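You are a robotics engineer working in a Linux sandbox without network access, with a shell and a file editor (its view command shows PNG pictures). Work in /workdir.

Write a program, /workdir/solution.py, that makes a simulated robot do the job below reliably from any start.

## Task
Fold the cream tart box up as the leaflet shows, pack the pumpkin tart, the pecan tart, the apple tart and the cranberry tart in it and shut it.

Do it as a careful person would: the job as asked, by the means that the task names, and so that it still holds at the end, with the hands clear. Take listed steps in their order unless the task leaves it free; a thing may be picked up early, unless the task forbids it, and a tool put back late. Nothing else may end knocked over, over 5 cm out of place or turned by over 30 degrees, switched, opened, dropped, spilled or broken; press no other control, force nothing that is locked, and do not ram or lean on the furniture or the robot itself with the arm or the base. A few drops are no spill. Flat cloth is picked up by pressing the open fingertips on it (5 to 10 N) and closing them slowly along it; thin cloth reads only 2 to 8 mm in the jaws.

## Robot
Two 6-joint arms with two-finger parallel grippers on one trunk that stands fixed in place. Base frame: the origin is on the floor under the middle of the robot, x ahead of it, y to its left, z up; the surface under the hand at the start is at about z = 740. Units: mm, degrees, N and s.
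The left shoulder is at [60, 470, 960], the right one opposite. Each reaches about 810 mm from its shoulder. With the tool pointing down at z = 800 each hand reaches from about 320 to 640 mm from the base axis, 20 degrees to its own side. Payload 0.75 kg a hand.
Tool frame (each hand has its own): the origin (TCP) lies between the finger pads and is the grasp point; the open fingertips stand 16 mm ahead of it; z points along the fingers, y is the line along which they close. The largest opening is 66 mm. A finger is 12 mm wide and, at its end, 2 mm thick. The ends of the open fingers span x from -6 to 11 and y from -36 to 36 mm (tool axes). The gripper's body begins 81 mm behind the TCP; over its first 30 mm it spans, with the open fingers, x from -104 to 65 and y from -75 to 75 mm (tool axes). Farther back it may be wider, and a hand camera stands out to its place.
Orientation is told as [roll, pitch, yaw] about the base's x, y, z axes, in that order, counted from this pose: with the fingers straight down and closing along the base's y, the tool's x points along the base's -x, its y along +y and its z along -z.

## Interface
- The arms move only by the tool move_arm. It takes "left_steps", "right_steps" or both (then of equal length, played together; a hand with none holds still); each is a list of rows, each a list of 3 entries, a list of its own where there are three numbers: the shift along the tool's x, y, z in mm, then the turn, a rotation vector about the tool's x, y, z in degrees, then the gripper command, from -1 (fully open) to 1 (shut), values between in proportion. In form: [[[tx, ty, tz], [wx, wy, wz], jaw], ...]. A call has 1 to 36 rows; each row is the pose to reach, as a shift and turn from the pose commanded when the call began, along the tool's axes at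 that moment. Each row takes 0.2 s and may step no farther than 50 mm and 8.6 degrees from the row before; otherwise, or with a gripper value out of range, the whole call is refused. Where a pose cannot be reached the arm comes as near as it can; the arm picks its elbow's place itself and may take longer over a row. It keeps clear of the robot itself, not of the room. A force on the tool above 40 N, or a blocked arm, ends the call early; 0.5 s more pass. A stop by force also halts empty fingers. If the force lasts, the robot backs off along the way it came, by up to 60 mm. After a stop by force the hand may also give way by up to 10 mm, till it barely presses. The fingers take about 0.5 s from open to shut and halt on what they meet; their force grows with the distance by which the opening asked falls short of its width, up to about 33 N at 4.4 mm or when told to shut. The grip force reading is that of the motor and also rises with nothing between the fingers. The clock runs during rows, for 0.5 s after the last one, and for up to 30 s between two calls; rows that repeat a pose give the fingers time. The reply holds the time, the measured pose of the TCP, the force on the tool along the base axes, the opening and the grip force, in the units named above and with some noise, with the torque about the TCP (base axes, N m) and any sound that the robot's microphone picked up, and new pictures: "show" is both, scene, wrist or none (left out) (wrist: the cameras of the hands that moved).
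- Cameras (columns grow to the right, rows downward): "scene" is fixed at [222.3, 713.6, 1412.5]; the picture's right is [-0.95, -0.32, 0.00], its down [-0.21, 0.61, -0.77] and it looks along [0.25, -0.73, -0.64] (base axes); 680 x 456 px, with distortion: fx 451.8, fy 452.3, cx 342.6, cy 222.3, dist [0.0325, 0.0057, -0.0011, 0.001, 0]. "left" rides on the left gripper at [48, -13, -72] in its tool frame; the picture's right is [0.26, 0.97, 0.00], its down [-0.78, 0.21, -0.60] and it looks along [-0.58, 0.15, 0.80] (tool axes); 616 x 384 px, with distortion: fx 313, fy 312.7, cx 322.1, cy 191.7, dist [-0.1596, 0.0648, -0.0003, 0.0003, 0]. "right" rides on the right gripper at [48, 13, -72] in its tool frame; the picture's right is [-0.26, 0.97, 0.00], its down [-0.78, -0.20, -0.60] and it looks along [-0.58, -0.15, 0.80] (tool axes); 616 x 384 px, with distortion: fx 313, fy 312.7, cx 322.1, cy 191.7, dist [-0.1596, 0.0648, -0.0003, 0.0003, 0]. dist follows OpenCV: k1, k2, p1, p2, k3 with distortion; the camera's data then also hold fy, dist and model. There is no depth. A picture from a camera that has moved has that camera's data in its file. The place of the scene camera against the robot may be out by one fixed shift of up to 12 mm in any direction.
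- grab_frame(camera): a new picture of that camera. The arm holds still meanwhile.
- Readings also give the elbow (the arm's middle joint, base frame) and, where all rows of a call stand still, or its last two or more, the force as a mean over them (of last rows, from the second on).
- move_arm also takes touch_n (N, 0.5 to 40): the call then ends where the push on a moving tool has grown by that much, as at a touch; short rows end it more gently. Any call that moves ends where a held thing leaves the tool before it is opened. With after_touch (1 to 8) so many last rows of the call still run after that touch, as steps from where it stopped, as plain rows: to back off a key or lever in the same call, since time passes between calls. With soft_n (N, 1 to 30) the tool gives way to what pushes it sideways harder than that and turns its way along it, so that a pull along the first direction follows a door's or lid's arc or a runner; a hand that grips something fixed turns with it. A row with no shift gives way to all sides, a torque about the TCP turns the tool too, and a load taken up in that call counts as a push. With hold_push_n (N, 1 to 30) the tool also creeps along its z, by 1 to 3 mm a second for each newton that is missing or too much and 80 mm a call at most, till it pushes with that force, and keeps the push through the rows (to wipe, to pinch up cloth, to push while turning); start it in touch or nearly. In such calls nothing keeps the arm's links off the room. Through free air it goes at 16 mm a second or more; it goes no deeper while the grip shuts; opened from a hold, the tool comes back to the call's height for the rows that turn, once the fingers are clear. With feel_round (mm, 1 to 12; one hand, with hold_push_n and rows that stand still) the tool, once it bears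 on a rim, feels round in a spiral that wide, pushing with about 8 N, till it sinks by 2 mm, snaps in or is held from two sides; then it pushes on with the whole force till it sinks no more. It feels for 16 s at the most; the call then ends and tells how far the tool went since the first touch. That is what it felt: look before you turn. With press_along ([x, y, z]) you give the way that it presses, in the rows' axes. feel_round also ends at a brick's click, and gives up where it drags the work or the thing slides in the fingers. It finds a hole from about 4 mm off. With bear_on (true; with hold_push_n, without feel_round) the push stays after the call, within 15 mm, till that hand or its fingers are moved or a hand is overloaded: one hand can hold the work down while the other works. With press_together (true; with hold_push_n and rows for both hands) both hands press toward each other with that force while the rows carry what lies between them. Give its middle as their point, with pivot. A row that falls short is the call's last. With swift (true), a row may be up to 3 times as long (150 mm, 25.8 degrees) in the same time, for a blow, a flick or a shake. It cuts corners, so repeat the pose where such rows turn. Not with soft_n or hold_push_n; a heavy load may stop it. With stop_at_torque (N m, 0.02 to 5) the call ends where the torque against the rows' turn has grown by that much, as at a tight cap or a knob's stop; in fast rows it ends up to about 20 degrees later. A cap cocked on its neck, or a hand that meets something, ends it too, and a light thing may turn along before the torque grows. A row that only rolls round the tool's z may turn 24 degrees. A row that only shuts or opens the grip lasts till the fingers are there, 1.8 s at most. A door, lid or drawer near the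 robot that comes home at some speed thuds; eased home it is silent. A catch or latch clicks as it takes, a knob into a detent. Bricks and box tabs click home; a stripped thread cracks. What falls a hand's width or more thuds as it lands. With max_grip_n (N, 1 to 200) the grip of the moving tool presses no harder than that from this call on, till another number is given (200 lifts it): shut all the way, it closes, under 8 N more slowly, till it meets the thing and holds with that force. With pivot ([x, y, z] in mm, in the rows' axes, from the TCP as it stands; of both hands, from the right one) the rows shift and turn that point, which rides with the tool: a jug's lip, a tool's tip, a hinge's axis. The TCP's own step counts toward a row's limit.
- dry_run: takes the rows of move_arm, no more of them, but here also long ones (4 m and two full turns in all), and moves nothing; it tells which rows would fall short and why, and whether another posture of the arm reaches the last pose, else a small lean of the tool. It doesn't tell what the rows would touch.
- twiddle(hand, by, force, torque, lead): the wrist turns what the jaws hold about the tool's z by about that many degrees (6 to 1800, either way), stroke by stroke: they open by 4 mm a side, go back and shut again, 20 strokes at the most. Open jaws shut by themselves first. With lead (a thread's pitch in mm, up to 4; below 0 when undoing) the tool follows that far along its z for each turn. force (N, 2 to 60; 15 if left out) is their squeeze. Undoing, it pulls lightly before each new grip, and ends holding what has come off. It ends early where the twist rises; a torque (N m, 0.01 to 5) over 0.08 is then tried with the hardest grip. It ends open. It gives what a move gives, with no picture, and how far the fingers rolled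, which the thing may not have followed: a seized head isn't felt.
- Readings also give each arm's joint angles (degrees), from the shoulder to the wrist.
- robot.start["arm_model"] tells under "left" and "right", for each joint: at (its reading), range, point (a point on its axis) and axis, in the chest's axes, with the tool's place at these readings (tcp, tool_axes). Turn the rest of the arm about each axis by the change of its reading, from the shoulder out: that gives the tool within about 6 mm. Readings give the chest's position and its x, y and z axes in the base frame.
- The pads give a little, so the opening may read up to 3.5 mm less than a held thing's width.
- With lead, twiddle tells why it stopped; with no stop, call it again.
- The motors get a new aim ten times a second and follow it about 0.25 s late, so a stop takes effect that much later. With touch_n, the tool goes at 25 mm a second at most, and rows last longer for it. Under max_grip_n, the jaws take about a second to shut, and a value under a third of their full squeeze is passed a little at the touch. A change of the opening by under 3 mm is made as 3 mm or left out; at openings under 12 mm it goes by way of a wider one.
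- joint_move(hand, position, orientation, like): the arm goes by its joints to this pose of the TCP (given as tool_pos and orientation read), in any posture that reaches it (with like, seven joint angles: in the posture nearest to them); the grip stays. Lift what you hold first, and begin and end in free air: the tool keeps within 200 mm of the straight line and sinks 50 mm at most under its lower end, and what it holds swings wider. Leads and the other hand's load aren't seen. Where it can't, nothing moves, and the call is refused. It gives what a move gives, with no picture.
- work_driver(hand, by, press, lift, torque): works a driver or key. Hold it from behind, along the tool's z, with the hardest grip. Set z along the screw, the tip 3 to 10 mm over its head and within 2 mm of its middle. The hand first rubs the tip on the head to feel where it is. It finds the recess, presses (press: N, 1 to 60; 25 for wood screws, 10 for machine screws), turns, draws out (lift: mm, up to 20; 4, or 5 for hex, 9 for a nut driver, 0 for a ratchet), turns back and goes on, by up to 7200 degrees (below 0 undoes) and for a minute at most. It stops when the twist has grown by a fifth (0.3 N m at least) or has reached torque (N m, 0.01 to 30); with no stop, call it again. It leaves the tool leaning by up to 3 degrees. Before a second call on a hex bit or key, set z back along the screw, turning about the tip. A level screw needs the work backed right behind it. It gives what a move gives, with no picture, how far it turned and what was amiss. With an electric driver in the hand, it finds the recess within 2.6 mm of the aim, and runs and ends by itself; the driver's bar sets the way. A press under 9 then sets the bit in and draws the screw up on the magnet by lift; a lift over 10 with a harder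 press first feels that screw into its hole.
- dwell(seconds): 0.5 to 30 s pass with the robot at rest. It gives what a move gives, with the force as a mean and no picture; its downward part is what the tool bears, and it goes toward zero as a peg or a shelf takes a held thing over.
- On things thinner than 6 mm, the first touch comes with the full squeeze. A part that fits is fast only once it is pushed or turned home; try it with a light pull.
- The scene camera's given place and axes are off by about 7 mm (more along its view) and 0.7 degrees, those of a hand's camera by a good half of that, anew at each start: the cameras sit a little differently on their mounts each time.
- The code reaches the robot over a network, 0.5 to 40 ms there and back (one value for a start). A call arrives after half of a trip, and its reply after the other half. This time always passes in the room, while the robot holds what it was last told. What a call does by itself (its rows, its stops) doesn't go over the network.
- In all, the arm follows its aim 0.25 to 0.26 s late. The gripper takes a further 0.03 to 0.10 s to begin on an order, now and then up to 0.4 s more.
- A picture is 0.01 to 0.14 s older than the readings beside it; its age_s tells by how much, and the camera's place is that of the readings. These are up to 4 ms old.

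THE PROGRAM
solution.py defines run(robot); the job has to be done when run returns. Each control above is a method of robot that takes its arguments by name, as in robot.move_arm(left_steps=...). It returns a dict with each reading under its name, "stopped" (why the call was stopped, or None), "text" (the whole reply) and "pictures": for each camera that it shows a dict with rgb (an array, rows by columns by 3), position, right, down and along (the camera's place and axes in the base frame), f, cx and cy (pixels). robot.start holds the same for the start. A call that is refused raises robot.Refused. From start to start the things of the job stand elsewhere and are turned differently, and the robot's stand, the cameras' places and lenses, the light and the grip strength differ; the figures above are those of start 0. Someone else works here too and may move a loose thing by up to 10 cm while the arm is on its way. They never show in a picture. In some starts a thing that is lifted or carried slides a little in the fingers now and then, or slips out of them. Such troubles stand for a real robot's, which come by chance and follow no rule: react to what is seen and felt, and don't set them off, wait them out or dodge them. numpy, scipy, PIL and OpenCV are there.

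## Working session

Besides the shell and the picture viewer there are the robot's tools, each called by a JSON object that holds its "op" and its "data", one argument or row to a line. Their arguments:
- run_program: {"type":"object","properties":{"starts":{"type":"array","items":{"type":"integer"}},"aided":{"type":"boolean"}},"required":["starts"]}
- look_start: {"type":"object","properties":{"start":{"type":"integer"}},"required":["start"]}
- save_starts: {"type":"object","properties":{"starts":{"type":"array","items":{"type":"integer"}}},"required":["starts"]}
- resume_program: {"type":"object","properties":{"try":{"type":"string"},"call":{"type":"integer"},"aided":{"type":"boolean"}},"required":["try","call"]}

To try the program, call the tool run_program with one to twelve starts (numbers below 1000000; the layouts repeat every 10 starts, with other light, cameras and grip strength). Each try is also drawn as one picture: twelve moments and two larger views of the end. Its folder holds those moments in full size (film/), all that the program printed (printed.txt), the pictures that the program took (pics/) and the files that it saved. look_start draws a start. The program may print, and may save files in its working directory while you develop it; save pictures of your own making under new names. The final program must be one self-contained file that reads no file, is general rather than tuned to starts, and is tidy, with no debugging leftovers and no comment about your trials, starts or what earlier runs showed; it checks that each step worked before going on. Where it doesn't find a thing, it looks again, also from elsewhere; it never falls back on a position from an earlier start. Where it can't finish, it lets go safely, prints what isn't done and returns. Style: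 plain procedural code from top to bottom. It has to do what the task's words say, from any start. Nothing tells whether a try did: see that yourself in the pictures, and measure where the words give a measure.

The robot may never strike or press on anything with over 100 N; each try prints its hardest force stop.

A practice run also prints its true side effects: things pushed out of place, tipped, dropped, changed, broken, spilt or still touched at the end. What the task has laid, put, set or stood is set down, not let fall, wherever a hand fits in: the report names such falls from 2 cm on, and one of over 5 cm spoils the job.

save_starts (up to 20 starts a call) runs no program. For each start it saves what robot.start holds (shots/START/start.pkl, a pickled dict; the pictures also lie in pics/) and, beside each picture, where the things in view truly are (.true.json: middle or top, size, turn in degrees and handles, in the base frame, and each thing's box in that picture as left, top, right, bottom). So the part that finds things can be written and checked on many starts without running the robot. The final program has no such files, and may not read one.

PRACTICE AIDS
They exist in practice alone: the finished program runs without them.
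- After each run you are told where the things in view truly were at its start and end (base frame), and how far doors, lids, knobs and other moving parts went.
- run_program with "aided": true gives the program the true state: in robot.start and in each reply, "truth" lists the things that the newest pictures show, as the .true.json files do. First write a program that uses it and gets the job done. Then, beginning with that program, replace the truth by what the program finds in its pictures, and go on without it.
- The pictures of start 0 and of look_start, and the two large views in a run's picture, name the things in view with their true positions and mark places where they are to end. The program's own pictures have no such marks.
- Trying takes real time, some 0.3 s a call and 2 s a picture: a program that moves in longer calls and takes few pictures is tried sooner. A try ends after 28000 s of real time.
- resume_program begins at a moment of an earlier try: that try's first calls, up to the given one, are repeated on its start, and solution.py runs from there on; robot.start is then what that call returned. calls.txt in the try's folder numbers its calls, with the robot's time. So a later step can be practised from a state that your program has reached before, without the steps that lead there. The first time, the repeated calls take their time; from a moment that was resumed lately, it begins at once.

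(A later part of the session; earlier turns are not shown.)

```bash
cd /workdir && ls && wc -l src/* && cat build.sh go.sh && cat tail_dev.py 2>/dev/null || cat src/tail_dev.py
```

```text
__pycache__
build.sh
c.py
cal.pkl
dev.py
ed.py
fit0.pkl
fit0.py
fit1.pkl
fit1.py
fit2.py
fit3.py
fit4.py
g.py
geo.py
go.sh
kin.py
lib0.py
lib1.py
lib2.py
lib3.py
lib4.py
m.py
main.py
mont.py
o.sh
off.py
pics
q.py
runs
s.sh
shots
solution.py
src
start0
t1.py
t10.py
t11.py
t12.py
t13.py
t14.py
t15.py
t16.py
t2.py
t20.py
t21.py
t22.py
t3.py
t30.py
t31.py
t32.py
t33.py
t34.py
t35.py
t36.py
t4.py
t40.py
t41.py
t42.py
t43.py
t44.py
t45.py
t46.py
t47.py
t48.py
t49.py
t5.py
t50.py
t51.py
t52.py
t53.py
t54.py
t55.py
t56.py
t6.py
t7.py
t8.py
t9.py
tail_dev.py
tail_survey.py
top.py
v
vis0.py
   404 src/a_arm.py
    74 src/b_box.py
   264 src/c_see.py
   399 src/d_find.py
   245 src/e_plan.py
   354 src/f_steps.py
   230 src/g_pack.py
   123 src/h_shut.py
   122 src/i_place.py
   138 src/j_steps.py
    34 src/z_run.py
  2387 total
#!/bin/bash
# build.sh [dev tail file]
cd /workdir; cat src/[a-z]_*.py > main.py; cp main.py solution.py
if [ -n "$1" ]; then cat $1 >> solution.py; fi
#!/bin/bash
# go.sh [STOP]
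cd /workdir; sed -e "s/^STOP=.*/STOP=${1:-None}/" tail_dev.py > v/tail.py
./build.sh v/tail.py; python -c "import solution"

import sys, time, glob; sys.path.insert(0,'/workdir')
import dev
TRIES=4
STOP=None
SKIP=True
OVERRIDE=False
TRACE=('s12',)
AB=lambda n:''.join(w[0] for w in n.split()).upper()
def true_state():
    T=job.robot.things; b=T.get('cream tart box')
    if not b: return None,{}
    p=np.array([*b['centre'][:2],b['yaw']],float); g0,g1=job.gauge
    p=np.r_[(turn(Z,g1[2]-g0[2])@((p-g0)*[1,1,0]))[:2]+g1[:2],p[2]+g1[2]-g0[2]]
    return p,{n:T['cream tart box '+n]['now'] for n in HINGES if 'cream tart box '+n in T}
def compare(label):
    if not hasattr(job,'gauge'): return
    p,A=true_state()
    if p is None: print('  ',label,job.pose,' '.join(f'{AB(n)} {job.angles[n]:.0f}' for n in HINGES if abs(job.angles[n])>1.5)); return
    bad=[n for n in A if abs(A[n]-job.angles[n])>(4 if n not in ('wall top','inner wall') else 12)]
    print('  ',label,job.pose,'err',job.pose-p,' '.join(f"{AB(n)} {job.angles[n]:.0f}/{A.get(n,np.nan):.0f}"+'!'*(n in bad) for n in HINGES if n in bad or abs(job.angles[n]-job.shown.get(n,0))>2.5),'n',job.robot.n)
    job.shown=dict(job.angles)
    return p,A,bad
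_look=look
def look(ranges=None,wide=False):
    tag=job.robot.tag; job.robot.tag='look'; job.asked=(ranges,wide); job.robot.mark('look'); failed=False
    try: views=_look(ranges,wide)
    except Trouble as e:
        job.fails=getattr(job,'fails',0)+1
        if not OVERRIDE or not job.robot.things or (job.fails==1 and sys._getframe(1).f_code.co_name=='check'): print('   look failed'); job.robot.tag=tag; raise
        print('   LOOK FAILED',e); views=[]; failed=True
    job.fails=0; r=compare(f'look {len(views)}'); job.robot.tag=tag
    if OVERRIDE and r:
        p,A,bad=r
        if failed or np.abs(job.pose-p).max()>7: print('   OVERRIDE pose'); job.pose=p
        for n in bad:
            if failed or abs(A[n]-job.angles[n])>10: print('   OVERRIDE',n); job.angles[n]=A[n]
    return views
_drag=drag
def drag(path): print('   drag',path[0],path[-1],'n',job.robot.n); _drag(path)
_carry=carry
def carry(path): print('   carry',path[0],path[-1],'n',job.robot.n); _carry(path)
_choose=choose
def choose(plan):
    c=_choose(plan); print('   hand',c.hand,'cost %.1f clear %.0f'%(c.cost,c.clear),'posture',c.posture,'n',job.robot.n); return c
_tarts=look_for_tarts
def look_for_tarts(kinds):
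    tag=job.robot.tag; job.robot.tag='tarts'; job.asked=kinds; job.robot.mark('tarts')
    try: _tarts(kinds)
    finally:
        job.robot.tag=tag; T=job.robot.things
        print('   tarts',*[f"{k} {in_frame(job.pose,job.tarts[k])[:2]}"+(f" err {job.tarts[k]-T[k+' tart']['centre']}" if k+' tart' in T else '') for k in kinds if k in job.tarts],'n',job.robot.n)
_wait=wait
def wait(seconds):
    _wait(seconds)
    if seconds>=2 and job.robot.things: peek()
def peek(label='hold'):
    tag=job.robot.tag; job.robot.tag='peek'; job.robot.grab_frame(camera='scene'); job.robot.tag=tag; p,A=true_state()
    if p is not None: print('     ',label,p-job.pose,' '.join(f'{AB(n)} {A[n]:.0f}' for n in A if abs(A[n]-job.angles[n])>4),'n',job.robot.n)
_go=go
def go(hand,way,**o):
    if job.robot.tag not in TRACE or len(way)>1 and job.robot.tag=="s12" or (hand==job.holder and job.robot.tag!='s22') or sys._getframe(1).f_code.co_name not in ('roll_front','shut','crease_front'): return _go(hand,way,**o)
    for pt in way:
        _go(hand,[pt],**o); tag=job.robot.tag; job.robot.tag='peek'; job.robot.grab_frame(camera='scene')
        if tag=='s22': job.robot.grab_frame(camera=OTHER[hand])
        job.robot.tag=tag; p,A=true_state()
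        Q,t=frame(p if p is not None else job.pose); P,R=measured(hand); w=opening(hand)
        tips=sorted([((P+R@fingertip(w,s)-t)@Q)[1:] for s in (1,-1)],key=lambda v:v[0]); want=sorted([(pt[0]+pt[1]@fingertip(pt[2],s))[1:] for s in (1,-1)],key=lambda v:v[0])
        print('     ',hand[0],'tips',*[np.round(v).astype(int) for v in tips],'want',*[np.round(v).astype(int) for v in want],'F',*[np.round(job.reply[h+'_force']@Q)[1:].astype(int) for h in (hand,OTHER[hand])],
              'box',np.round((p-job.pose)@Q) if p is not None else '',' '.join(f'{AB(n)} {A[n]:.0f}' for n in (LID+WINGS+BACK_EARS if tag=='s22' else FRONT+SIDES+FRONT_EARS) if n in A),job.robot.n)
_held=held_up
def held_up(hand,height):
    r=_held(hand,height); print('      held up',np.round(measured(hand)[0]-arm[hand].p),r)
    if height<5:
        job.low=getattr(job,'low',0)+1
        if job.variant==1 and job.low==2: print('      FAKE JAM'); return True
    return r
_attempt=attempt
def attempt(steps):
    print('  >',steps[0].words,'top',steps[0].top); _attempt(steps)
_check=check
def check(step,finished):
    _check(step,finished); job.tries=len(step.tried) if step.act is not pack else 0
    if job.tries>=TRIES and not step.done(): raise Trouble('too many tries')
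_lock=lock_front
def lock_front(hand):
    if job.robot.things: peek('rolled')
    c=job.clicks; r=_lock(hand); print('      clicks',job.clicks-c,'n',job.robot.n); return r
def trial(robot):
    if robot.start['time_s']>1:
        d,first=dev.find_mark(robot.start); job.angles=dict.fromkeys(PANELS,0.); steps=list_steps()[int(d['tag'][4:]):]
        dev.restore(globals(),first); dev.restore(globals(),d); job.robot,job.reply=robot,robot.start
        robot.things={**d['things'],**robot.things}; robot.n=d['n']; robot.mark('surveyed')
    else:
        begin(robot); steps=list_steps(); survey([job.first_views['scene']]); job.shown={}
        b=robot.things.get('cream tart box'); job.gauge=(np.array([*b['centre'][:2],b['yaw']],float) if b else job.pose.copy(),job.pose.copy())
        look_for_tarts(list(FILLINGS)); allot_slots(); robot.mark('surveyed')
        job.variant=int(abs(robot.start['left_tool_pos'][0])*10)%2; print('variant',job.variant)
        if SKIP:
            steps=steps[10:13]
            for s in steps: s.after={h:a for h,a in s.after.items() if h in FRONT}; expect(s,{h:(a if h in FRONT else 0.) for h,a in s.before.items()})
        last=steps[-1]; d0=last.done; last.done=lambda: bool(last.tried) and d0()
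    try:
        while steps:
            k=(13 if SKIP else 25)-len(steps)
            if (STOP is not None and k>=STOP) or job.reply['time_s']>2500: return
            job.tries=0; robot.tag=f's{k}'; robot.mark(f'step{k}'); print(k,steps[0].words,'n',robot.n,'t %.0f'%job.reply['time_s'])
            carry_out(steps); steps.pop(0)
    except (Trouble,robot.Refused) as e: print('GIVING UP',e); retreat()
    else: print('DONE clicks',job.clicks)
    for h in HANDS: park(h)
run=dev.guarded(trial,globals())
```

```bash
cd /workdir && cat src/a_arm.py
```

```text
"""Fold the tart box, pack the four tarts in it and shut it.

The arms are first calibrated on the flat blank. After that a model of the box (its place and
its hinge angles) is fitted to the hand cameras' pictures around every step. The steps are laid
out in the box's own frame and given to whichever hand reaches them; the other one holds the box.
Units: mm, degrees, N.
"""
import functools
import itertools
import re
from types import SimpleNamespace

import cv2
import numpy as np
from scipy.optimize import least_squares
from scipy.spatial.transform import Rotation

TABLE = 740.0
X, Y, Z = np.eye(3)
NO_FORCE = np.zeros(3)
HANDS = ('left', 'right')
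OTHER = {'left': 'right', 'right': 'left'}
MIRROR = {'left': -1, 'right': 1}

job = SimpleNamespace()     # the robot, its last reply and what is known of the things
arm = {}                    # each arm's calibration and what it was last told


class Trouble(Exception):
    """A step did not go as planned."""


# ---------------------------------------------------------------- geometry

def unit(v):
    return np.asarray(v, float) / np.linalg.norm(v, axis=-1, keepdims=True)


def turn(axis, degrees):
    """Rotation matrix, or a stack of them, about a unit axis."""
    x, y, z = axis
    K = np.array([[0, -z, y], [z, 0, -x], [-y, x, 0]])
    a = np.radians(np.asarray(degrees, float))[..., None, None]
    return np.eye(3) + np.sin(a) * K + (1 - np.cos(a)) * (K @ K)


def spin(vector):
    return Rotation.from_rotvec(vector, degrees=True).as_matrix()


def spin_of(R):
    return Rotation.from_matrix(R).as_rotvec(degrees=True)


def tool_axes(z, y):
    """Axes of a tool that points along z and closes as nearly along y as it can."""
    z = unit(z)
    y = unit(y - z * np.dot(y, z))
    return np.column_stack([np.cross(y, z), y, z])


def block(R, t, low, high):
    """A solid block as axes, middle and half sizes."""
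    low, high = np.array(low, float), np.array(high, float)
    return R, t + R @ ((low + high) / 2), (high - low) / 2


def distance(points, blocks):
    """Distance of each point from the nearest block, negative inside."""
    nearest = np.full(points.shape[:-1], 1e3)
    for R, middle, half in blocks:
        d = np.abs((points - middle) @ R) - half
        outside = np.sqrt((np.maximum(d, 0) ** 2).sum(-1))
        nearest = np.minimum(nearest, outside + np.minimum(d.max(-1), 0))
    return nearest


# ---------------------------------------------------------------- the arms

DOWN = np.diag([-1.0, 1.0, -1.0])
SHOULDER = {'left': np.array([60, 470, 960.0]), 'right': np.array([60, -470, 960.0])}
UPPER_ARM, FOREARM, HAND = np.array([60, 0, 300.0]), 300.0, 199.8
JOINT_LOW = np.array([-175, -104, 2, -175, -105, -175.0])
JOINT_HIGH = np.array([175, 70, 178, 175, 126, 175.0])
PLATFORM = block(np.eye(3), np.zeros(3), (-300, -900, 795), (190, 900, 832))
OPEN = 66.0


def chain(hand, q):
    """Joint axes, elbow, wrist and tool axes at these joint angles."""
    q, s = np.moveaxis(np.asarray(q, float), -1, 0), MIRROR[hand]
    A = turn(Z, s * q[0]) @ turn(Y, q[1])
    B = A @ turn(Y, q[2])
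    C = B @ turn(Z, s * q[3])
    R = C @ turn(Y, q[4]) @ turn(Z, s * q[5])
    elbow = SHOULDER[hand] + A @ UPPER_ARM
    axes = (s * Z, A[..., 1], A[..., 1], s * B[..., 2], C[..., 1], s * R[..., 2])
    return axes, elbow, elbow + B[..., 2] * FOREARM, R


def forward(hand, q):
    _, _, wrist, R = chain(hand, q)
    return wrist + R[..., 2] * HAND, R


def tool_pose(hand, q):
    p, R = forward(hand, q)
    return p + arm[hand].shift, R


def inverse(hand, p, R):
    """Joint angles for tool poses in both wrist postures (first axis), and the room left to the limits."""
    s, upper = MIRROR[hand], np.linalg.norm(UPPER_ARM)
    bend = np.degrees(np.arctan2(UPPER_ARM[0], UPPER_ARM[2]))
    w = p - arm[hand].shift - R[..., 2] * HAND - SHOULDER[hand]
    reach = np.linalg.norm(w, axis=-1)
    e = np.arccos(np.clip((reach ** 2 - upper ** 2 - FOREARM ** 2) / (2 * upper * FOREARM), -1, 1))
    q1 = s * np.degrees(np.arctan2(w[..., 1], w[..., 0]))
    q2 = np.degrees(np.arctan2(np.hypot(w[..., 0], w[..., 1]), w[..., 2])
                    - np.arctan2(FOREARM * np.sin(e), upper + FOREARM * np.cos(e))) - bend
    q3 = np.degrees(e) + bend
    M = turn(Y, -q2 - q3) @ turn(Z, -s * q1) @ R
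    q4 = s * np.degrees(np.arctan2(M[..., 1, 2], M[..., 0, 2]))
    q5 = np.degrees(np.arccos(np.clip(M[..., 2, 2], -1, 1)))
    q6 = s * np.degrees(np.arctan2(M[..., 2, 1], -M[..., 2, 0]))
    q = np.array([np.stack([q1, q2, q3, q4, q5, q6], -1),
                  np.stack([q1, q2, q3, q4 % 360 - 180, -q5, q6 % 360 - 180], -1)])
    read = q - arm[hand].offset
    limits = np.minimum(read - JOINT_LOW, JOINT_HIGH - read).min(-1)
    return q, np.minimum(np.minimum(603 - reach, 1.5 * (q5 - 12)), 3 * (limits - 1))


def nearest_joints(hand, p, R, near):
    q, room = inverse(hand, p, R)
    k = np.abs(q - near).sum(-1).argmin()
    return q[k], room[k]


def read_joints(hand):
    """The motors' angles; the tool's reading has more digits than theirs, so it is used to refine them."""
    rough = np.delete(np.asarray(job.reply[hand + '_joint angles'], float), 2)
    R = Rotation.from_euler('xyz', job.reply[hand + '_orientation'], degrees=True).as_matrix() @ DOWN
    fine, _ = nearest_joints(hand, job.reply[hand + '_tool_pos'] + arm[hand].shift, R, rough)
    return fine if np.abs(fine - rough).max() < 1 else rough


def joints(hand):
    return read_joints(hand) + arm[hand].offset


def measured(hand):
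    return tool_pose(hand, joints(hand))


def joint_torque(hand, q, loads):
    """Torques (N m) from forces given as (point, force, number of joints that bear it)."""
    axes, elbow, wrist, _ = chain(hand, q)
    pivots = (SHOULDER[hand], SHOULDER[hand], elbow, wrist, wrist, wrist)
    return sum(np.einsum('ij,ij->i', axes, np.cross(point - np.array(pivots), force)) * (np.arange(6) < n)
               for point, force, n in loads) / 1000


def weight_torque(hand, q):
    _, elbow, wrist, R = chain(hand, q)
    return joint_torque(hand, q, [(0.35 * SHOULDER[hand] + 0.65 * elbow, -7.85 * Z, 2),
                                  ((elbow + wrist) / 2, -7.36 * Z, 3), (wrist + R @ [-8, 0, 80], -7.85 * Z, 6)])


def push_torque(hand, q, force):
    p, R = forward(hand, q)
    return joint_torque(hand, q, [(p + 16 * R[:, 2], force, 6)])


COMPLIANCE = np.array([0.65, 0.125, 0.14, 0.4, 0.3, 0.5])
SAG, SAG_AT_REST = np.array([0, 0.137, 0.11, 1.0, 0.4, 0]), np.array([0, 0.18, 0, 0, 0, 0])
DRAG, DRAG_BY_LOAD = np.array([0.12, 0.17, 0, 0.15, 0.25, 0.2]), np.array([0, 0.092, 0.13, 0, 0, 0])


def motor_pose(hand, q, slide, force=NO_FORCE):
    """The pose to ask for so that the soft joints come to q, sliding this way and pushing so hard."""
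    weight, push = weight_torque(hand, q), push_torque(hand, q, force)
    friction = DRAG + DRAG_BY_LOAD * np.abs(weight - push)
    lead = COMPLIANCE * push - SAG * weight - SAG_AT_REST + friction * slide
    return forward(hand, q - arm[hand].offset + lead)


def take_up(hand):
    """Go on from where the arm really is."""
    a = arm[hand]
    a.q, a.slide, a.force = joints(hand), np.zeros(6), NO_FORCE
    a.p, a.R = measured(hand)
    a.sent = motor_pose(hand, a.q, a.slide)


def keep(reply):
    job.reply = reply
    job.clicks += sum(line.count('click') for line in reply['text'].lower().split('\n') if 'heard' in line)
    return reply


def wait(seconds):
    keep(job.robot.dwell(seconds=seconds))


def opening(hand):
    return job.reply[hand + '_opening']


def move(hand, way, step=25.0, degrees=6.0, rest=0, newtons=4.0, gliding=False, **options):
    """Move through waypoints (place, axes, opening, force); what is left out or None stays as it is."""
    a, rows = arm[hand], []
    last = (a.p, a.R, a.width, a.force)
    for point in way:
        point = [old if new is None else np.asarray(new, float) for new, old in zip((*point, None, None, None), last)]
        twist = spin_of(last[1].T @ point[1])
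        count = max(1, int(np.ceil(max(np.linalg.norm(point[0] - last[0]) / step, np.linalg.norm(twist) / degrees,
                                       np.linalg.norm(point[3] - last[3]) / newtons) - 1e-6)))
        for t in np.arange(1, count + 1) / count:
            p, _, width, force = (old + t * (new - old) for new, old in zip(point, last))
            rows.append((p, last[1] @ spin(twist * t), float(width), force))
        last = point
    rows += rows[-1:] * rest
    states, q, slide = [], a.q, a.slide
    wound = q + COMPLIANCE * push_torque(hand, q, a.force)
    for p, R, width, force in rows:
        before, (q, room) = q, nearest_joints(hand, p, R, q)
        if (room < -3 and abs(q[4]) > 12) or np.abs(q - before).max() > 60:
            raise Trouble(f'the {hand} arm does not reach')
        push = push_torque(hand, q, force)
        slide = np.clip(slide + (q + COMPLIANCE * push - wound) / 0.12, -1, 1)
        slide = np.where((np.abs(push) > 1.5) & (force[2] < -10) & (not gliding), np.sign(push), slide)
        wound = q + COMPLIANCE * push
        states.append(dict(p=p, R=R, width=width, force=force, q=q, slide=slide, sent=motor_pose(hand, q, slide, force)))
    play(hand, states, **options)


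def play(hand, states, **options):
    """Send the motors through these states, with rows in between where a step would be too long."""
    a = arm[hand]
    while states:
        (p0, R0), rows = a.sent, []
        while len(rows) < min(36, len(states)):
            (p, R), state = states[len(rows) - 1]['sent'] if rows else a.sent, states[len(rows)]
            by, twist = state['sent'][0] - p, spin_of(R.T @ state['sent'][1])
            if np.linalg.norm(by) > 45 or np.linalg.norm(twist) > 8:
                states.insert(len(rows), {**state, 'sent': (p + by / 2, R @ spin(twist / 2))})
            else:
                rows.append([((p + by - p0) @ R0).tolist(), spin_of(R0.T @ state['sent'][1]).tolist(),
                             float(np.clip(1 - 2 * state['width'] / OPEN, -1, 1))])
        reply, done = keep(job.robot.move_arm(**{hand + '_steps': rows}, **options)), len(rows)
        vars(a).update(states[done - 1])
        if reply['stopped'] or 'out of reach' in reply['text']:
            held = dict(vars(arm[OTHER[hand]]))
            for each in HANDS if reply['stopped'] else [hand]:
                take_up(each)
            if 'held thing left' not in (reply['stopped'] or ''):
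                raise Trouble(f'the {hand} arm was stopped: {reply["stopped"]}')
            if held['force'].any():
                play(OTHER[hand], [held])
            done = int(re.search(r'row (\d+)', reply['stopped']).group(1))
        states = states[done:]


def grip(hand, width, rest=0, **options):
    move(hand, [(None, None, width)], rest=rest, **options)


def shift(hand, by, **options):
    move(hand, [(arm[hand].p + by,)], **options)


def swing(hand, q):
    """Go to these joint angles by one joint move."""
    a = arm[hand]
    slide = np.sign(q - joints(hand))
    p, R = motor_pose(hand, q, slide)
    reply = keep(job.robot.joint_move(
        hand=hand, position=p.tolist(), like=np.insert(q - a.offset, 2, 0).tolist(),
        orientation=Rotation.from_matrix(R @ DOWN).as_euler('xyz', degrees=True).tolist()))
    if reply['stopped'] or np.abs(joints(hand) - q).max() > 6:
        for each in HANDS if reply['stopped'] else [hand]:
            take_up(each)
        raise Trouble(f'the {hand} arm did not get there: {reply["stopped"]}')
    a.sent, a.q, a.slide, a.force = (p, R), q, slide, NO_FORCE
    a.p, a.R = tool_pose(hand, q)


# ---------------------------------------------------------------- the hand's shape and free air

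HAND_BLOCKS = (((-20, -76, -97), (20, 76, -71)), ((-32, -36, -200), (32, 36, -95)),
               ((-112, -22, -135), (-20, 22, -88)), ((20, -35, -100), (65, 35, -68)))
HAND_BALLS = np.array([(0, y, -84, 24) for y in (-58, -29, 0, 29, 58)] + [(0, 0, z, 43) for z in (-118, -158, -198)]
                      + [(-48, 0, -112, 32), (-88, 0, -112, 32), (44, -14, -84, 27), (44, 14, -84, 27)], float)
FINGER_BALLS = np.array([(2, 2, 9, 8), (2, 5, -6, 12), (1, 8, -26, 17), (0, 10, -52, 19)], float)


def crust(low, high):
    grid = [np.linspace(a, b, int(np.ceil((b - a) / 22)) + 1) for a, b in zip(low, high)]
    points = np.stack(np.meshgrid(*grid), -1).reshape(-1, 3)
    return points[((points == low) | (points == high)).sum(1) >= 2]


HAND_POINTS = np.vstack([crust(*b) for b in HAND_BLOCKS])


def finger_points(width, side=0):
    """Points on the edges of one finger (side 1 or -1) or of both (0)."""
    if not side:
        return np.vstack([finger_points(width, 1), finger_points(width, -1)])
    depth = np.array([0, 1, 2, 3, 4, 5.5, 7, 8.5, 10, 12, 14, 16, 18, 20, 23, 25, 28, 31, 34, 37, 40, 45, 50, 60, 72, 85])
    taper = np.minimum(depth, 45)
    return np.vstack([np.column_stack([x, side * (width / 2 + y), 16 - depth])
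                      for x in (-3 - 0.31 * taper, 8 + 0.22 * taper) for y in (0 * taper, 2 + 0.38 * taper)])


def fingertip(width, side):
    return np.array([2.5, side * width / 2, 16])


def hand_balls(p, R, width):
    """Middles and radii of balls that fill the hand."""
    finger = FINGER_BALLS + [0, width / 2, 0, 0]
    balls = np.vstack([HAND_BALLS, finger, finger * [1, -1, 1, 1]])
    return p[..., None, :] + balls[:, :3] @ np.swapaxes(R, -1, -2), balls[:, 3]


def arm_balls(hand, q, width):
    _, elbow, wrist, R = chain(hand, q)
    middles, radii = hand_balls(wrist + R[..., 2] * HAND, R, width)
    forearm = np.stack([wrist + t * (elbow - wrist) for t in (0.2, 0.4, 0.6, 0.8, 1)], -2)
    return np.concatenate([middles, forearm], -2) + arm[hand].shift, np.r_[radii, [42] * 5]


def ball_gap(balls, others):
    """Least gap between each set of balls and one other set."""
    (a, ra), (b, rb) = balls, others
    squared = (a ** 2).sum(-1)[..., None] + (b ** 2).sum(-1) - 2 * a @ b.T
    return (np.sqrt(np.maximum(squared, 0)) - ra[:, None] - rb).min((-1, -2))


def air(hand, q, other=True):
    """Gap between the arm at these joint angles and everything else."""
    middles, radii = balls = arm_balls(hand, q, arm[hand].width)
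    gap = (np.minimum(distance(middles, job.room + box_blocks()), middles[..., 2] - TABLE) - radii).min(-1)
    if other:
        gap = np.minimum(gap, ball_gap(balls, arm_balls(OTHER[hand], joints(OTHER[hand]), arm[OTHER[hand]].width)))
    return gap


def between(q0, q1, count=21):
    return np.linspace(q0, q1, count, axis=-2)


def route(hand, goal):
    """Joint angles to go through so that the arm gets to the goal through free air, or None."""
    start = joints(hand)
    need = min(30, air(hand, start) - 2, air(hand, goal) - 2)
    if air(hand, goal) < 5:
        return None
    if air(hand, between(start, goal)).min() >= need:
        return [goal]
    random = np.random.default_rng(0)
    for spread in (0.5, 1, 2):
        noise = random.normal(size=(150, 6)) * [15, 12, 15, 30, 25, 30] * spread - [0, 8, 0, 0, 0, 0]
        for first, second in ((0.5, 0.5), (0, 1)):
            stops = [np.clip(start + t * (goal - start) + noise, JOINT_LOW + 8, JOINT_HIGH - 8) for t in (first, second)]
            legs = [between(a, b, 13) for a, b in zip([start] + stops, stops + [goal])]
            fine = air(hand, np.concatenate(legs, -2)).min(-1) >= need
            fine &= np.all([(np.abs(q[:, 4]) > 15) & (q[:, 2] > 25) for q in stops], 0)
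            if fine.any():
                k = np.where(fine, np.abs(noise).sum(1), np.inf).argmin()
                return [q[k] for q in stops[:1 + (first != second)]] + [goal]
    return None


def parked(hand):
    s = -MIRROR[hand]
    return inverse(hand, np.array([330, s * 340, 1020.0]), tool_axes([0.3, -0.2 * s, -1], [0.5 * s, 1, 0]))[0][0]


def travel(hand, goal):
    """Go to these joint angles through free air; the other arm gives way unless it holds the box."""
    other = OTHER[hand]
    stops = route(hand, goal)
    if job.holder != other and (stops is None or len(stops) > 2):
        for q in route(other, parked(other)) or []:
            fly(other, q)
        stops = route(hand, goal)
    if stops is None:
        raise Trouble(f'no free way for the {hand} arm')
    for q in stops:
        fly(hand, q)


def fly(hand, q):
    """A joint move, in two parts where the tool would swing wide or low."""
    path = between(joints(hand), q)
    p = forward(hand, path)[0]
    if np.linalg.norm(p - np.linspace(p[0], p[-1], len(p)), axis=1).max() > 150 or p[:, 2].min() < p[[0, -1], 2].min() - 35:
        middle = path[7:14]
        fly(hand, middle[np.abs(middle[:, 4]).clip(0, 30).argmax()])
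        fly(hand, q)
    else:
        swing(hand, q)
```

```bash
cd /workdir && cat src/b_box.py src/e_plan.py
```

```text
# ---------------------------------------------------------------- the box

SIDES = ('left side', 'right side')
FRONT = ('front wall', 'wall top', 'inner wall')
LID = ('back wall', 'lid', 'lid flap')
WINGS = ('left lid wing', 'right lid wing')
FRONT_EARS = ('left front ear', 'right front ear')
BACK_EARS = ('left back ear', 'right back ear')
CARD = 1.5                  # half the card's thickness


def cut_blank():
    """The panels of the flat blank: x runs across it, y toward the lid, from the middle of the floor."""
    panels = {}

    def add(name, parent, hinge, outward, outline):
        outline = np.array([(x, y, 0.0) for x, y in outline])
        if np.cross(outline, np.roll(outline, -1, 0))[:, 2].sum() < 0:
            outline = outline[::-1]
        panels[name] = SimpleNamespace(parent=parent, hinge=np.array([*hinge, 0.0]), outline=outline,
                                       outward=np.array([*outward, 0.0]), axis=np.cross([*outward, 0.0], Z))

    def both(half):
        return half + [(-x, y) for x, y in half[::-1]]

    add('floor', None, (0, 0), (0, 1), both([(81.5, -81.5), (81.5, 81.5)]))
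    add('front wall', 'floor', (0, -81.5), (0, -1), both([(82.7, -81.5), (82.7, -132.5)]))
    add('wall top', 'front wall', (0, -132.5), (0, -1), both([(78.5, -132.5), (78.5, -138.7)]))
    add('inner wall', 'wall top', (0, -138.7), (0, -1), both([(78.5, -138.7), (75.6, -187.2)]))
    add('back wall', 'floor', (0, 81.5), (0, 1), both([(81.4, 81.5), (81.4, 134)]))
    add('lid', 'back wall', (0, 134), (0, 1), both([(77.7, 134), (77.7, 286)]))
    add('lid flap', 'lid', (0, 286), (0, 1), both([(72.5, 286), (60.5, 328.9)]))
    side = ((81.5, -78), (132.2, -78), (132.2, 78), (81.5, 78))
    ear = ((84.5, 78), (130.3, 78), (130.3, 117.1), (120.3, 137.2), (84.5, 137.2))
    wing = ((77.7, 139.5), (85.8, 141.6), (94.9, 147.6), (106.3, 161.2), (119.8, 186.2), (119.9, 262.7), (77.7, 279.4))
    for s, name in ((-1, 'left'), (1, 'right')):
        add(f'{name} side', 'floor', (s * 81.5, 0), (s, 0), [(s * x, y) for x, y in side])
        for t, end in ((-1, 'front'), (1, 'back')):
            add(f'{name} {end} ear', f'{name} side', (s * 107, t * 78), (0, t), [(s * x, t * y) for x, y in ear])
        add(f'{name} lid wing', 'lid', (s * 77.7, 215), (s, 0), [(s * x, y) for x, y in wing])
    return panels


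PANELS = cut_blank()


def folded(angles):
    """For each panel, the turn and shift that take it from the flat blank to its place in the box's frame."""
    places = {'floor': (np.eye(3), CARD * Z)}
    for name, panel in list(PANELS.items())[1:]:
        R, t = places[panel.parent]
        Q = turn(panel.axis, angles[name])
        places[name] = (R @ Q, t + R @ (panel.hinge - Q @ panel.hinge))
    return places


def panel_blocks(angles, without=()):
    return [block(R, t, PANELS[name].outline.min(0) - CARD * Z, PANELS[name].outline.max(0) + CARD * Z)
            for name, (R, t) in folded(angles).items() if name not in without]


def frame(pose):
    """Axes and origin of a frame that stands on the table at (x, y, yaw)."""
    pose = np.asarray(pose, float)
    return turn(Z, pose[..., 2]), pose * [1, 1, 0] + TABLE * Z


def box_blocks():
    if job.pose is None:
        return []
    Q, t = frame(job.pose)
    return [(Q @ R, t + Q @ middle, half) for R, middle, half in panel_blocks(job.angles)]


# ---------------------------------------------------------------- laying out a step in the box's frame

ENOUGH = 18.0               # room to spare beyond this counts no more
HOVER = 90.0                # height of the fingertips before and after a step


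def shape(angles, changes=()):
    """The box with some hinges changed: where its panels are, and the blocks that they fill."""
    angles = {**angles, **dict(changes)}
    key = tuple(round(float(angles[name]), 1) for name in HINGES)
    if key not in job.cache:
        job.cache[key] = SimpleNamespace(angles=angles, places=folded(angles), blocks=dict(zip(PANELS, panel_blocks(angles))))
    return job.cache[key]


def hinge_frame(box, name):
    """A hinge's middle, the way out across it, its axis and the normal of the panel that bears it."""
    panel = PANELS[name]
    R, t = box.places[panel.parent]
    return t + R @ panel.hinge, R @ panel.outward, R @ panel.axis, R[:, 2]


def astride(hinge, out, along, flip):
    """Axes of a hand that closes across a hinge and leans outward and along it; finger flip is the outer one."""
    _, outward, axis, normal = hinge
    return turn(axis, -out) @ turn(outward, along) @ tool_axes(-normal, flip * outward)


def standing(R, width, side, point):
    """The TCP's place when this fingertip stands on the point."""
    tips = finger_points(width, side)
    lowest = (tips[tips[:, 2] == 16] @ R[2]).min()
    return np.r_[(point - R @ fingertip(width, side))[:2], point[2] - lowest]


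def touching(box, name, flat, R, width, side):
    """The TCP's place when this finger lies against a panel's outside, its tip over a point of the flat blank."""
    (Q, t), outline = box.places[name], PANELS[name].outline[:, :2]
    local = (finger_points(width, side) - fingertip(width, side)) @ R.T @ Q + [*flat, 0]
    over = ((local[:, :2] >= outline.min(0) - 0.5) & (local[:, :2] <= outline.max(0) + 0.5)).all(1)
    return t + Q @ [*flat, -CARD - local[over, 2].max(initial=0)] - R @ fingertip(width, side)


def spot(p, R, width, box, touches=(), force=NO_FORCE):
    """A waypoint, with the box as it is then and the panels that the fingers may touch."""
    return p, R, width, force, box, touches


def raised(point, height=HOVER):
    p, R, width, _, box, touches = point
    return spot(p + Z * max(0, height - (p + 16 * R[:, 2])[2]), R, width, box, touches)


def slack(way):
    """The same waypoints without a push."""
    return [(p, R, width, NO_FORCE) for p, R, width, *_ in way]


def option(cost, way, **more):
    return SimpleNamespace(cost=cost, way=way, clear=None, **more)


def clearance(choice, things=()):
    """Room between the hand and the table and those parts of the box that it is not to touch."""
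    if choice.clear is None:
        choice.clear = ENOUGH
        for p, R, width, _, box, touches in choice.way:
            body, fingers = HAND_POINTS @ R.T + p, finger_points(width)[::2] @ R.T + p
            apart = [b for name, b in box.blocks.items() if name not in touches and name != 'floor']
            choice.clear = min(choice.clear, body[:, 2].min(), distance(body, [*box.blocks.values(), *things]).min(),
                               3 * distance(fingers, [*apart, *things]).min())
            if choice.clear < 0:
                break
    return choice.clear


def placed(way, pose=None):
    Q, t = frame(job.pose if pose is None else pose)
    return [(t + Q @ p, Q @ R, width, Q @ force) for p, R, width, force, *_ in way]


def go(hand, way, **options):
    move(hand, placed(way), **options)


def reach_room(hand, choices, poses, room, stride=1):
    """For each place of the box and each choice: the room to the arm's limits and to the things around."""
    keys = sorted({*range(0, len(choices[0].way), stride), 1, len(choices[0].way) - 2, len(choices[0].way) - 1})
    P, R, width = (np.array([[c.way[k][i] for k in keys] for c in choices]) for i in range(3))
    tips = P[:, :, None] + np.stack([16 * R[..., 2] + s * width[..., None] / 2 * R[..., 1] for s in (-1, 1)], 2)
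    balls = np.concatenate([P[:, :, None] + HAND_BALLS[[0, 4, 7, 9, 10], :3] @ np.swapaxes(R, -1, -2), tips], 2)
    radii = np.r_[HAND_BALLS[[0, 4, 7, 9, 10], 3], 5, 5]
    rooms, postures = np.zeros((2, len(poses), len(choices)))
    for i, (Q, t) in enumerate(zip(*frame(poses))):
        q, free = inverse(hand, t + P @ Q.T, Q @ R)
        free = np.where(np.abs(np.diff(q, axis=2)).max((2, 3), initial=0) > 110, -99, free.min(2)) - [[0], [1]]
        free, postures[i] = np.minimum(free.max(0), ENOUGH), np.minimum(free, ENOUGH - np.array([[0], [1]])).argmax(0)
        points = t + balls[free > 0] @ Q.T
        near = (distance(points, room) - radii).min((1, 2)) - 5
        borne = np.where(points[:, :, -2:, 2] < TABLE + 7, table_depth(points[:, :, -2:]), 99).min((1, 2))
        free[free > 0] = np.minimum(free[free > 0], np.minimum(near, borne))
        rooms[i] = free
    return rooms, postures.astype(int)


def swept(way):
    balls = [hand_balls(p, R, width) for p, R, width, *_ in way]
    return [np.concatenate(part) for part in zip(*balls)]


def hold_choices(spots, boxes):
    """Ways to press the shut fingers on the floor while the box goes through these shapes."""
    choices = []
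    blocks = [b for box in boxes for name, b in box.blocks.items() if name != 'floor' and b[1][2] > 4]
    for (k, (x, y)), lean, roll in itertools.product(enumerate(spots), (12, 26, 40), (0, 90, 180, 270)):
        for heading in range(0, 360, 30):
            R = turn(Z, heading) @ turn(Y, lean) @ turn(Z, roll) @ DOWN
            down = spot(standing(R, 0, 0, np.array([x, y, 2 * CARD])), R, 0, boxes[0])
            choices.append(option(1.5 * k + lean / 15, [raised(down), down]))
    middles, radii = (np.array(part) for part in zip(*[hand_balls(*c.way[1][:3]) for c in choices]))
    for choice, gap in zip(choices, (distance(middles, blocks) - radii).min(1)):
        choice.clear = min(2 * gap, ENOUGH)
    return [c for c in choices if c.clear > 0]


HOLDING = ((slice(None), slice(-1, None)), (slice(0, 1), slice(None)), (slice(-1, None), slice(None)))


def task(work, helps=(), hands=HANDS, things=(), together=HOLDING):
    """The choices for the working hand and for the one that helps, with the gaps between them.

    helps are choices or spots on the floor to hold; together pairs the parts of two ways that run at once.
    """
    work = [c for c in work if clearance(c, things) > 0]
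    if not work:
        raise Trouble('the fingers have no room')
    boxes, gaps = list({id(point[4]): point[4] for point in work[0].way}.values()), 1e3
    if helps:
        helps = [c for c in (helps if hasattr(helps[0], 'way') else hold_choices(helps, boxes[::2] + boxes[-1:])) if clearance(c) > 0]
        if not helps:
            raise Trouble('the helping hand has no room')
        for mine, theirs in together:
            middles, radii = zip(*[swept(c.way[theirs]) for c in helps])
            gaps = np.minimum(gaps, [ball_gap((np.array(middles), radii[0]), swept(c.way[mine])) for c in work])
    return SimpleNamespace(work=work, helps=helps, gaps=gaps, boxes=boxes, hands=hands)


def standing_room(boxes, poses, room):
    """Room between the box and the things around it, and how far it is from hanging over the table's edge."""
    Q, t = frame(poses)
    points = np.vstack([t0 + np.linspace(panel.outline, np.roll(panel.outline, -1, 0), 4, endpoint=False).reshape(-1, 3) @ R.T
                        for box in boxes for (R, t0), panel in zip(box.places.values(), PANELS.values())])
    _, kept = np.unique(np.round(points / 14), axis=0, return_index=True)
    return np.minimum(distance(t[:, None] + points[kept] @ np.swapaxes(Q, 1, 2), room).min(1), table_depth(t) - 65)


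def rate(plan, poses, stride=1):
    """For each place of the box the score of each hand's choices: room to spare, less their cost."""
    scores = {}
    for hand in plan.hands:
        room, posture = reach_room(hand, plan.work, poses, job.room, stride)
        room = np.minimum(room, [c.clear for c in plan.work])
        score = np.where(room > 0, room - [c.cost for c in plan.work], -99)[..., None]
        help_posture = None
        if plan.helps:
            live = (room > 0).any(1)
            helped, help_posture = np.zeros((2, len(poses), len(plan.helps)), int)
            if live.any():
                helped[live], help_posture[live] = reach_room(OTHER[hand], plan.helps, poses[live], job.room, stride)
            helped = np.minimum(helped, [c.clear for c in plan.helps]).astype(np.float32)
            pair = np.minimum(helped[:, None], (plan.gaps - 2).astype(np.float32))
            extra = np.where(pair > 0, (pair - ENOUGH) / 2 - np.float32([c.cost for c in plan.helps]), -99)
            score = score + (extra if stride == 1 else extra.max(2, keepdims=True))
        scores[hand] = (score, posture, help_posture)
    return scores


def joints_along(hand, way, posture):
    return inverse(hand, *(np.array(part) for part in list(zip(*placed(way)))[:2]))[0][posture]


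def choose(plan):
    """The hand, its way and the helping hand's way that suit the box's present place best; ways that failed count less."""
    ranked = []
    for hand, (score, posture, help_posture) in rate(plan, job.pose[None]).items():
        for R in (R for by, R in job.tried if by == hand):
            score = score - [[4 * np.allclose(c.way[1][1], R, atol=0.05)] for c in plan.work]
        for k in np.argsort(-score[0], axis=None)[:60]:
            i, j = np.unravel_index(k, score[0].shape)
            if score[0, i, j] > -40:
                ranked.append((score[0, i, j], hand, i, j, posture[0, i], plan.helps and help_posture[0, j]))
    for _, hand, i, j, posture, help_posture in sorted(ranked, key=lambda r: -r[0]):
        work, other = plan.work[i], OTHER[hand]
        chosen = SimpleNamespace(**vars(work), hand=hand, posture=posture, help=None, help_posture=help_posture)
        if not plan.helps:
            return chosen
        chosen.help = plan.helps[j].way
        mine = arm_balls(hand, joints_along(hand, work.way, posture), 0)
        theirs = arm_balls(other, joints_along(other, chosen.help, help_posture)[-1], 0)
        if min(ball_gap((mine[0][:, -5:], mine[1][-5:]), theirs).min(), ball_gap(mine, (theirs[0][-5:], theirs[1][-5:])).min()) > 10:
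            return chosen
    raise Trouble('no hand reaches')


def hover(hand, way, posture):
    travel(hand, joints_along(hand, way[:1], posture)[0])


def get_ready(chosen):
    """Bring the working hand over its start and have the other one hold the box down."""
    hand, other = chosen.hand, OTHER[chosen.hand]
    if chosen.help is None:
        park(other)
    hover(hand, chosen.way, chosen.posture)
    views = []
    if chosen.help:
        job.holder = hand
        hover(other, chosen.help, chosen.help_posture)
        job.holder = other
        views = glance(other)
        p, R, *_ = chosen.help[-1]
        go(other, [chosen.help[0], (p + 15 * Z, R, 0, NO_FORCE)], step=30)
        go(other, [(p + 2 * Z, R, 0, NO_FORCE), (p, R, 0, -25 * Z)], step=8, rest=1, newtons=7)
    glance(hand, views)
    grip(hand, chosen.way[0][2])


def lift_off(hand, height=HOVER, back=0.0):
    """Ease the push, draw the fingers back and raise them, leaning toward the shoulder if the arm is too short."""
    a = arm[hand]
    if a.force.any():
        move(hand, [(None, None, None, NO_FORCE)], newtons=13)
    p = a.p - back * a.R[:, 2]
    up = max(0, TABLE + height - (p + 16 * a.R[:, 2])[2] + abs(a.R[2, 1]) * a.width / 4)
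    tops = [p + up * (Z + k * unit((SHOULDER[hand] - p) * [1, 1, 0])) for k in (0, 0.2, 0.4, 0.7, 1)]
    top = next((top for top in tops if nearest_joints(hand, top, a.R, a.q)[1] > 0), tops[0])
    move(hand, [(p,), (top,)], step=30)


def let_go():
    if job.holder:
        lift_off(job.holder)
    job.holder = None
```

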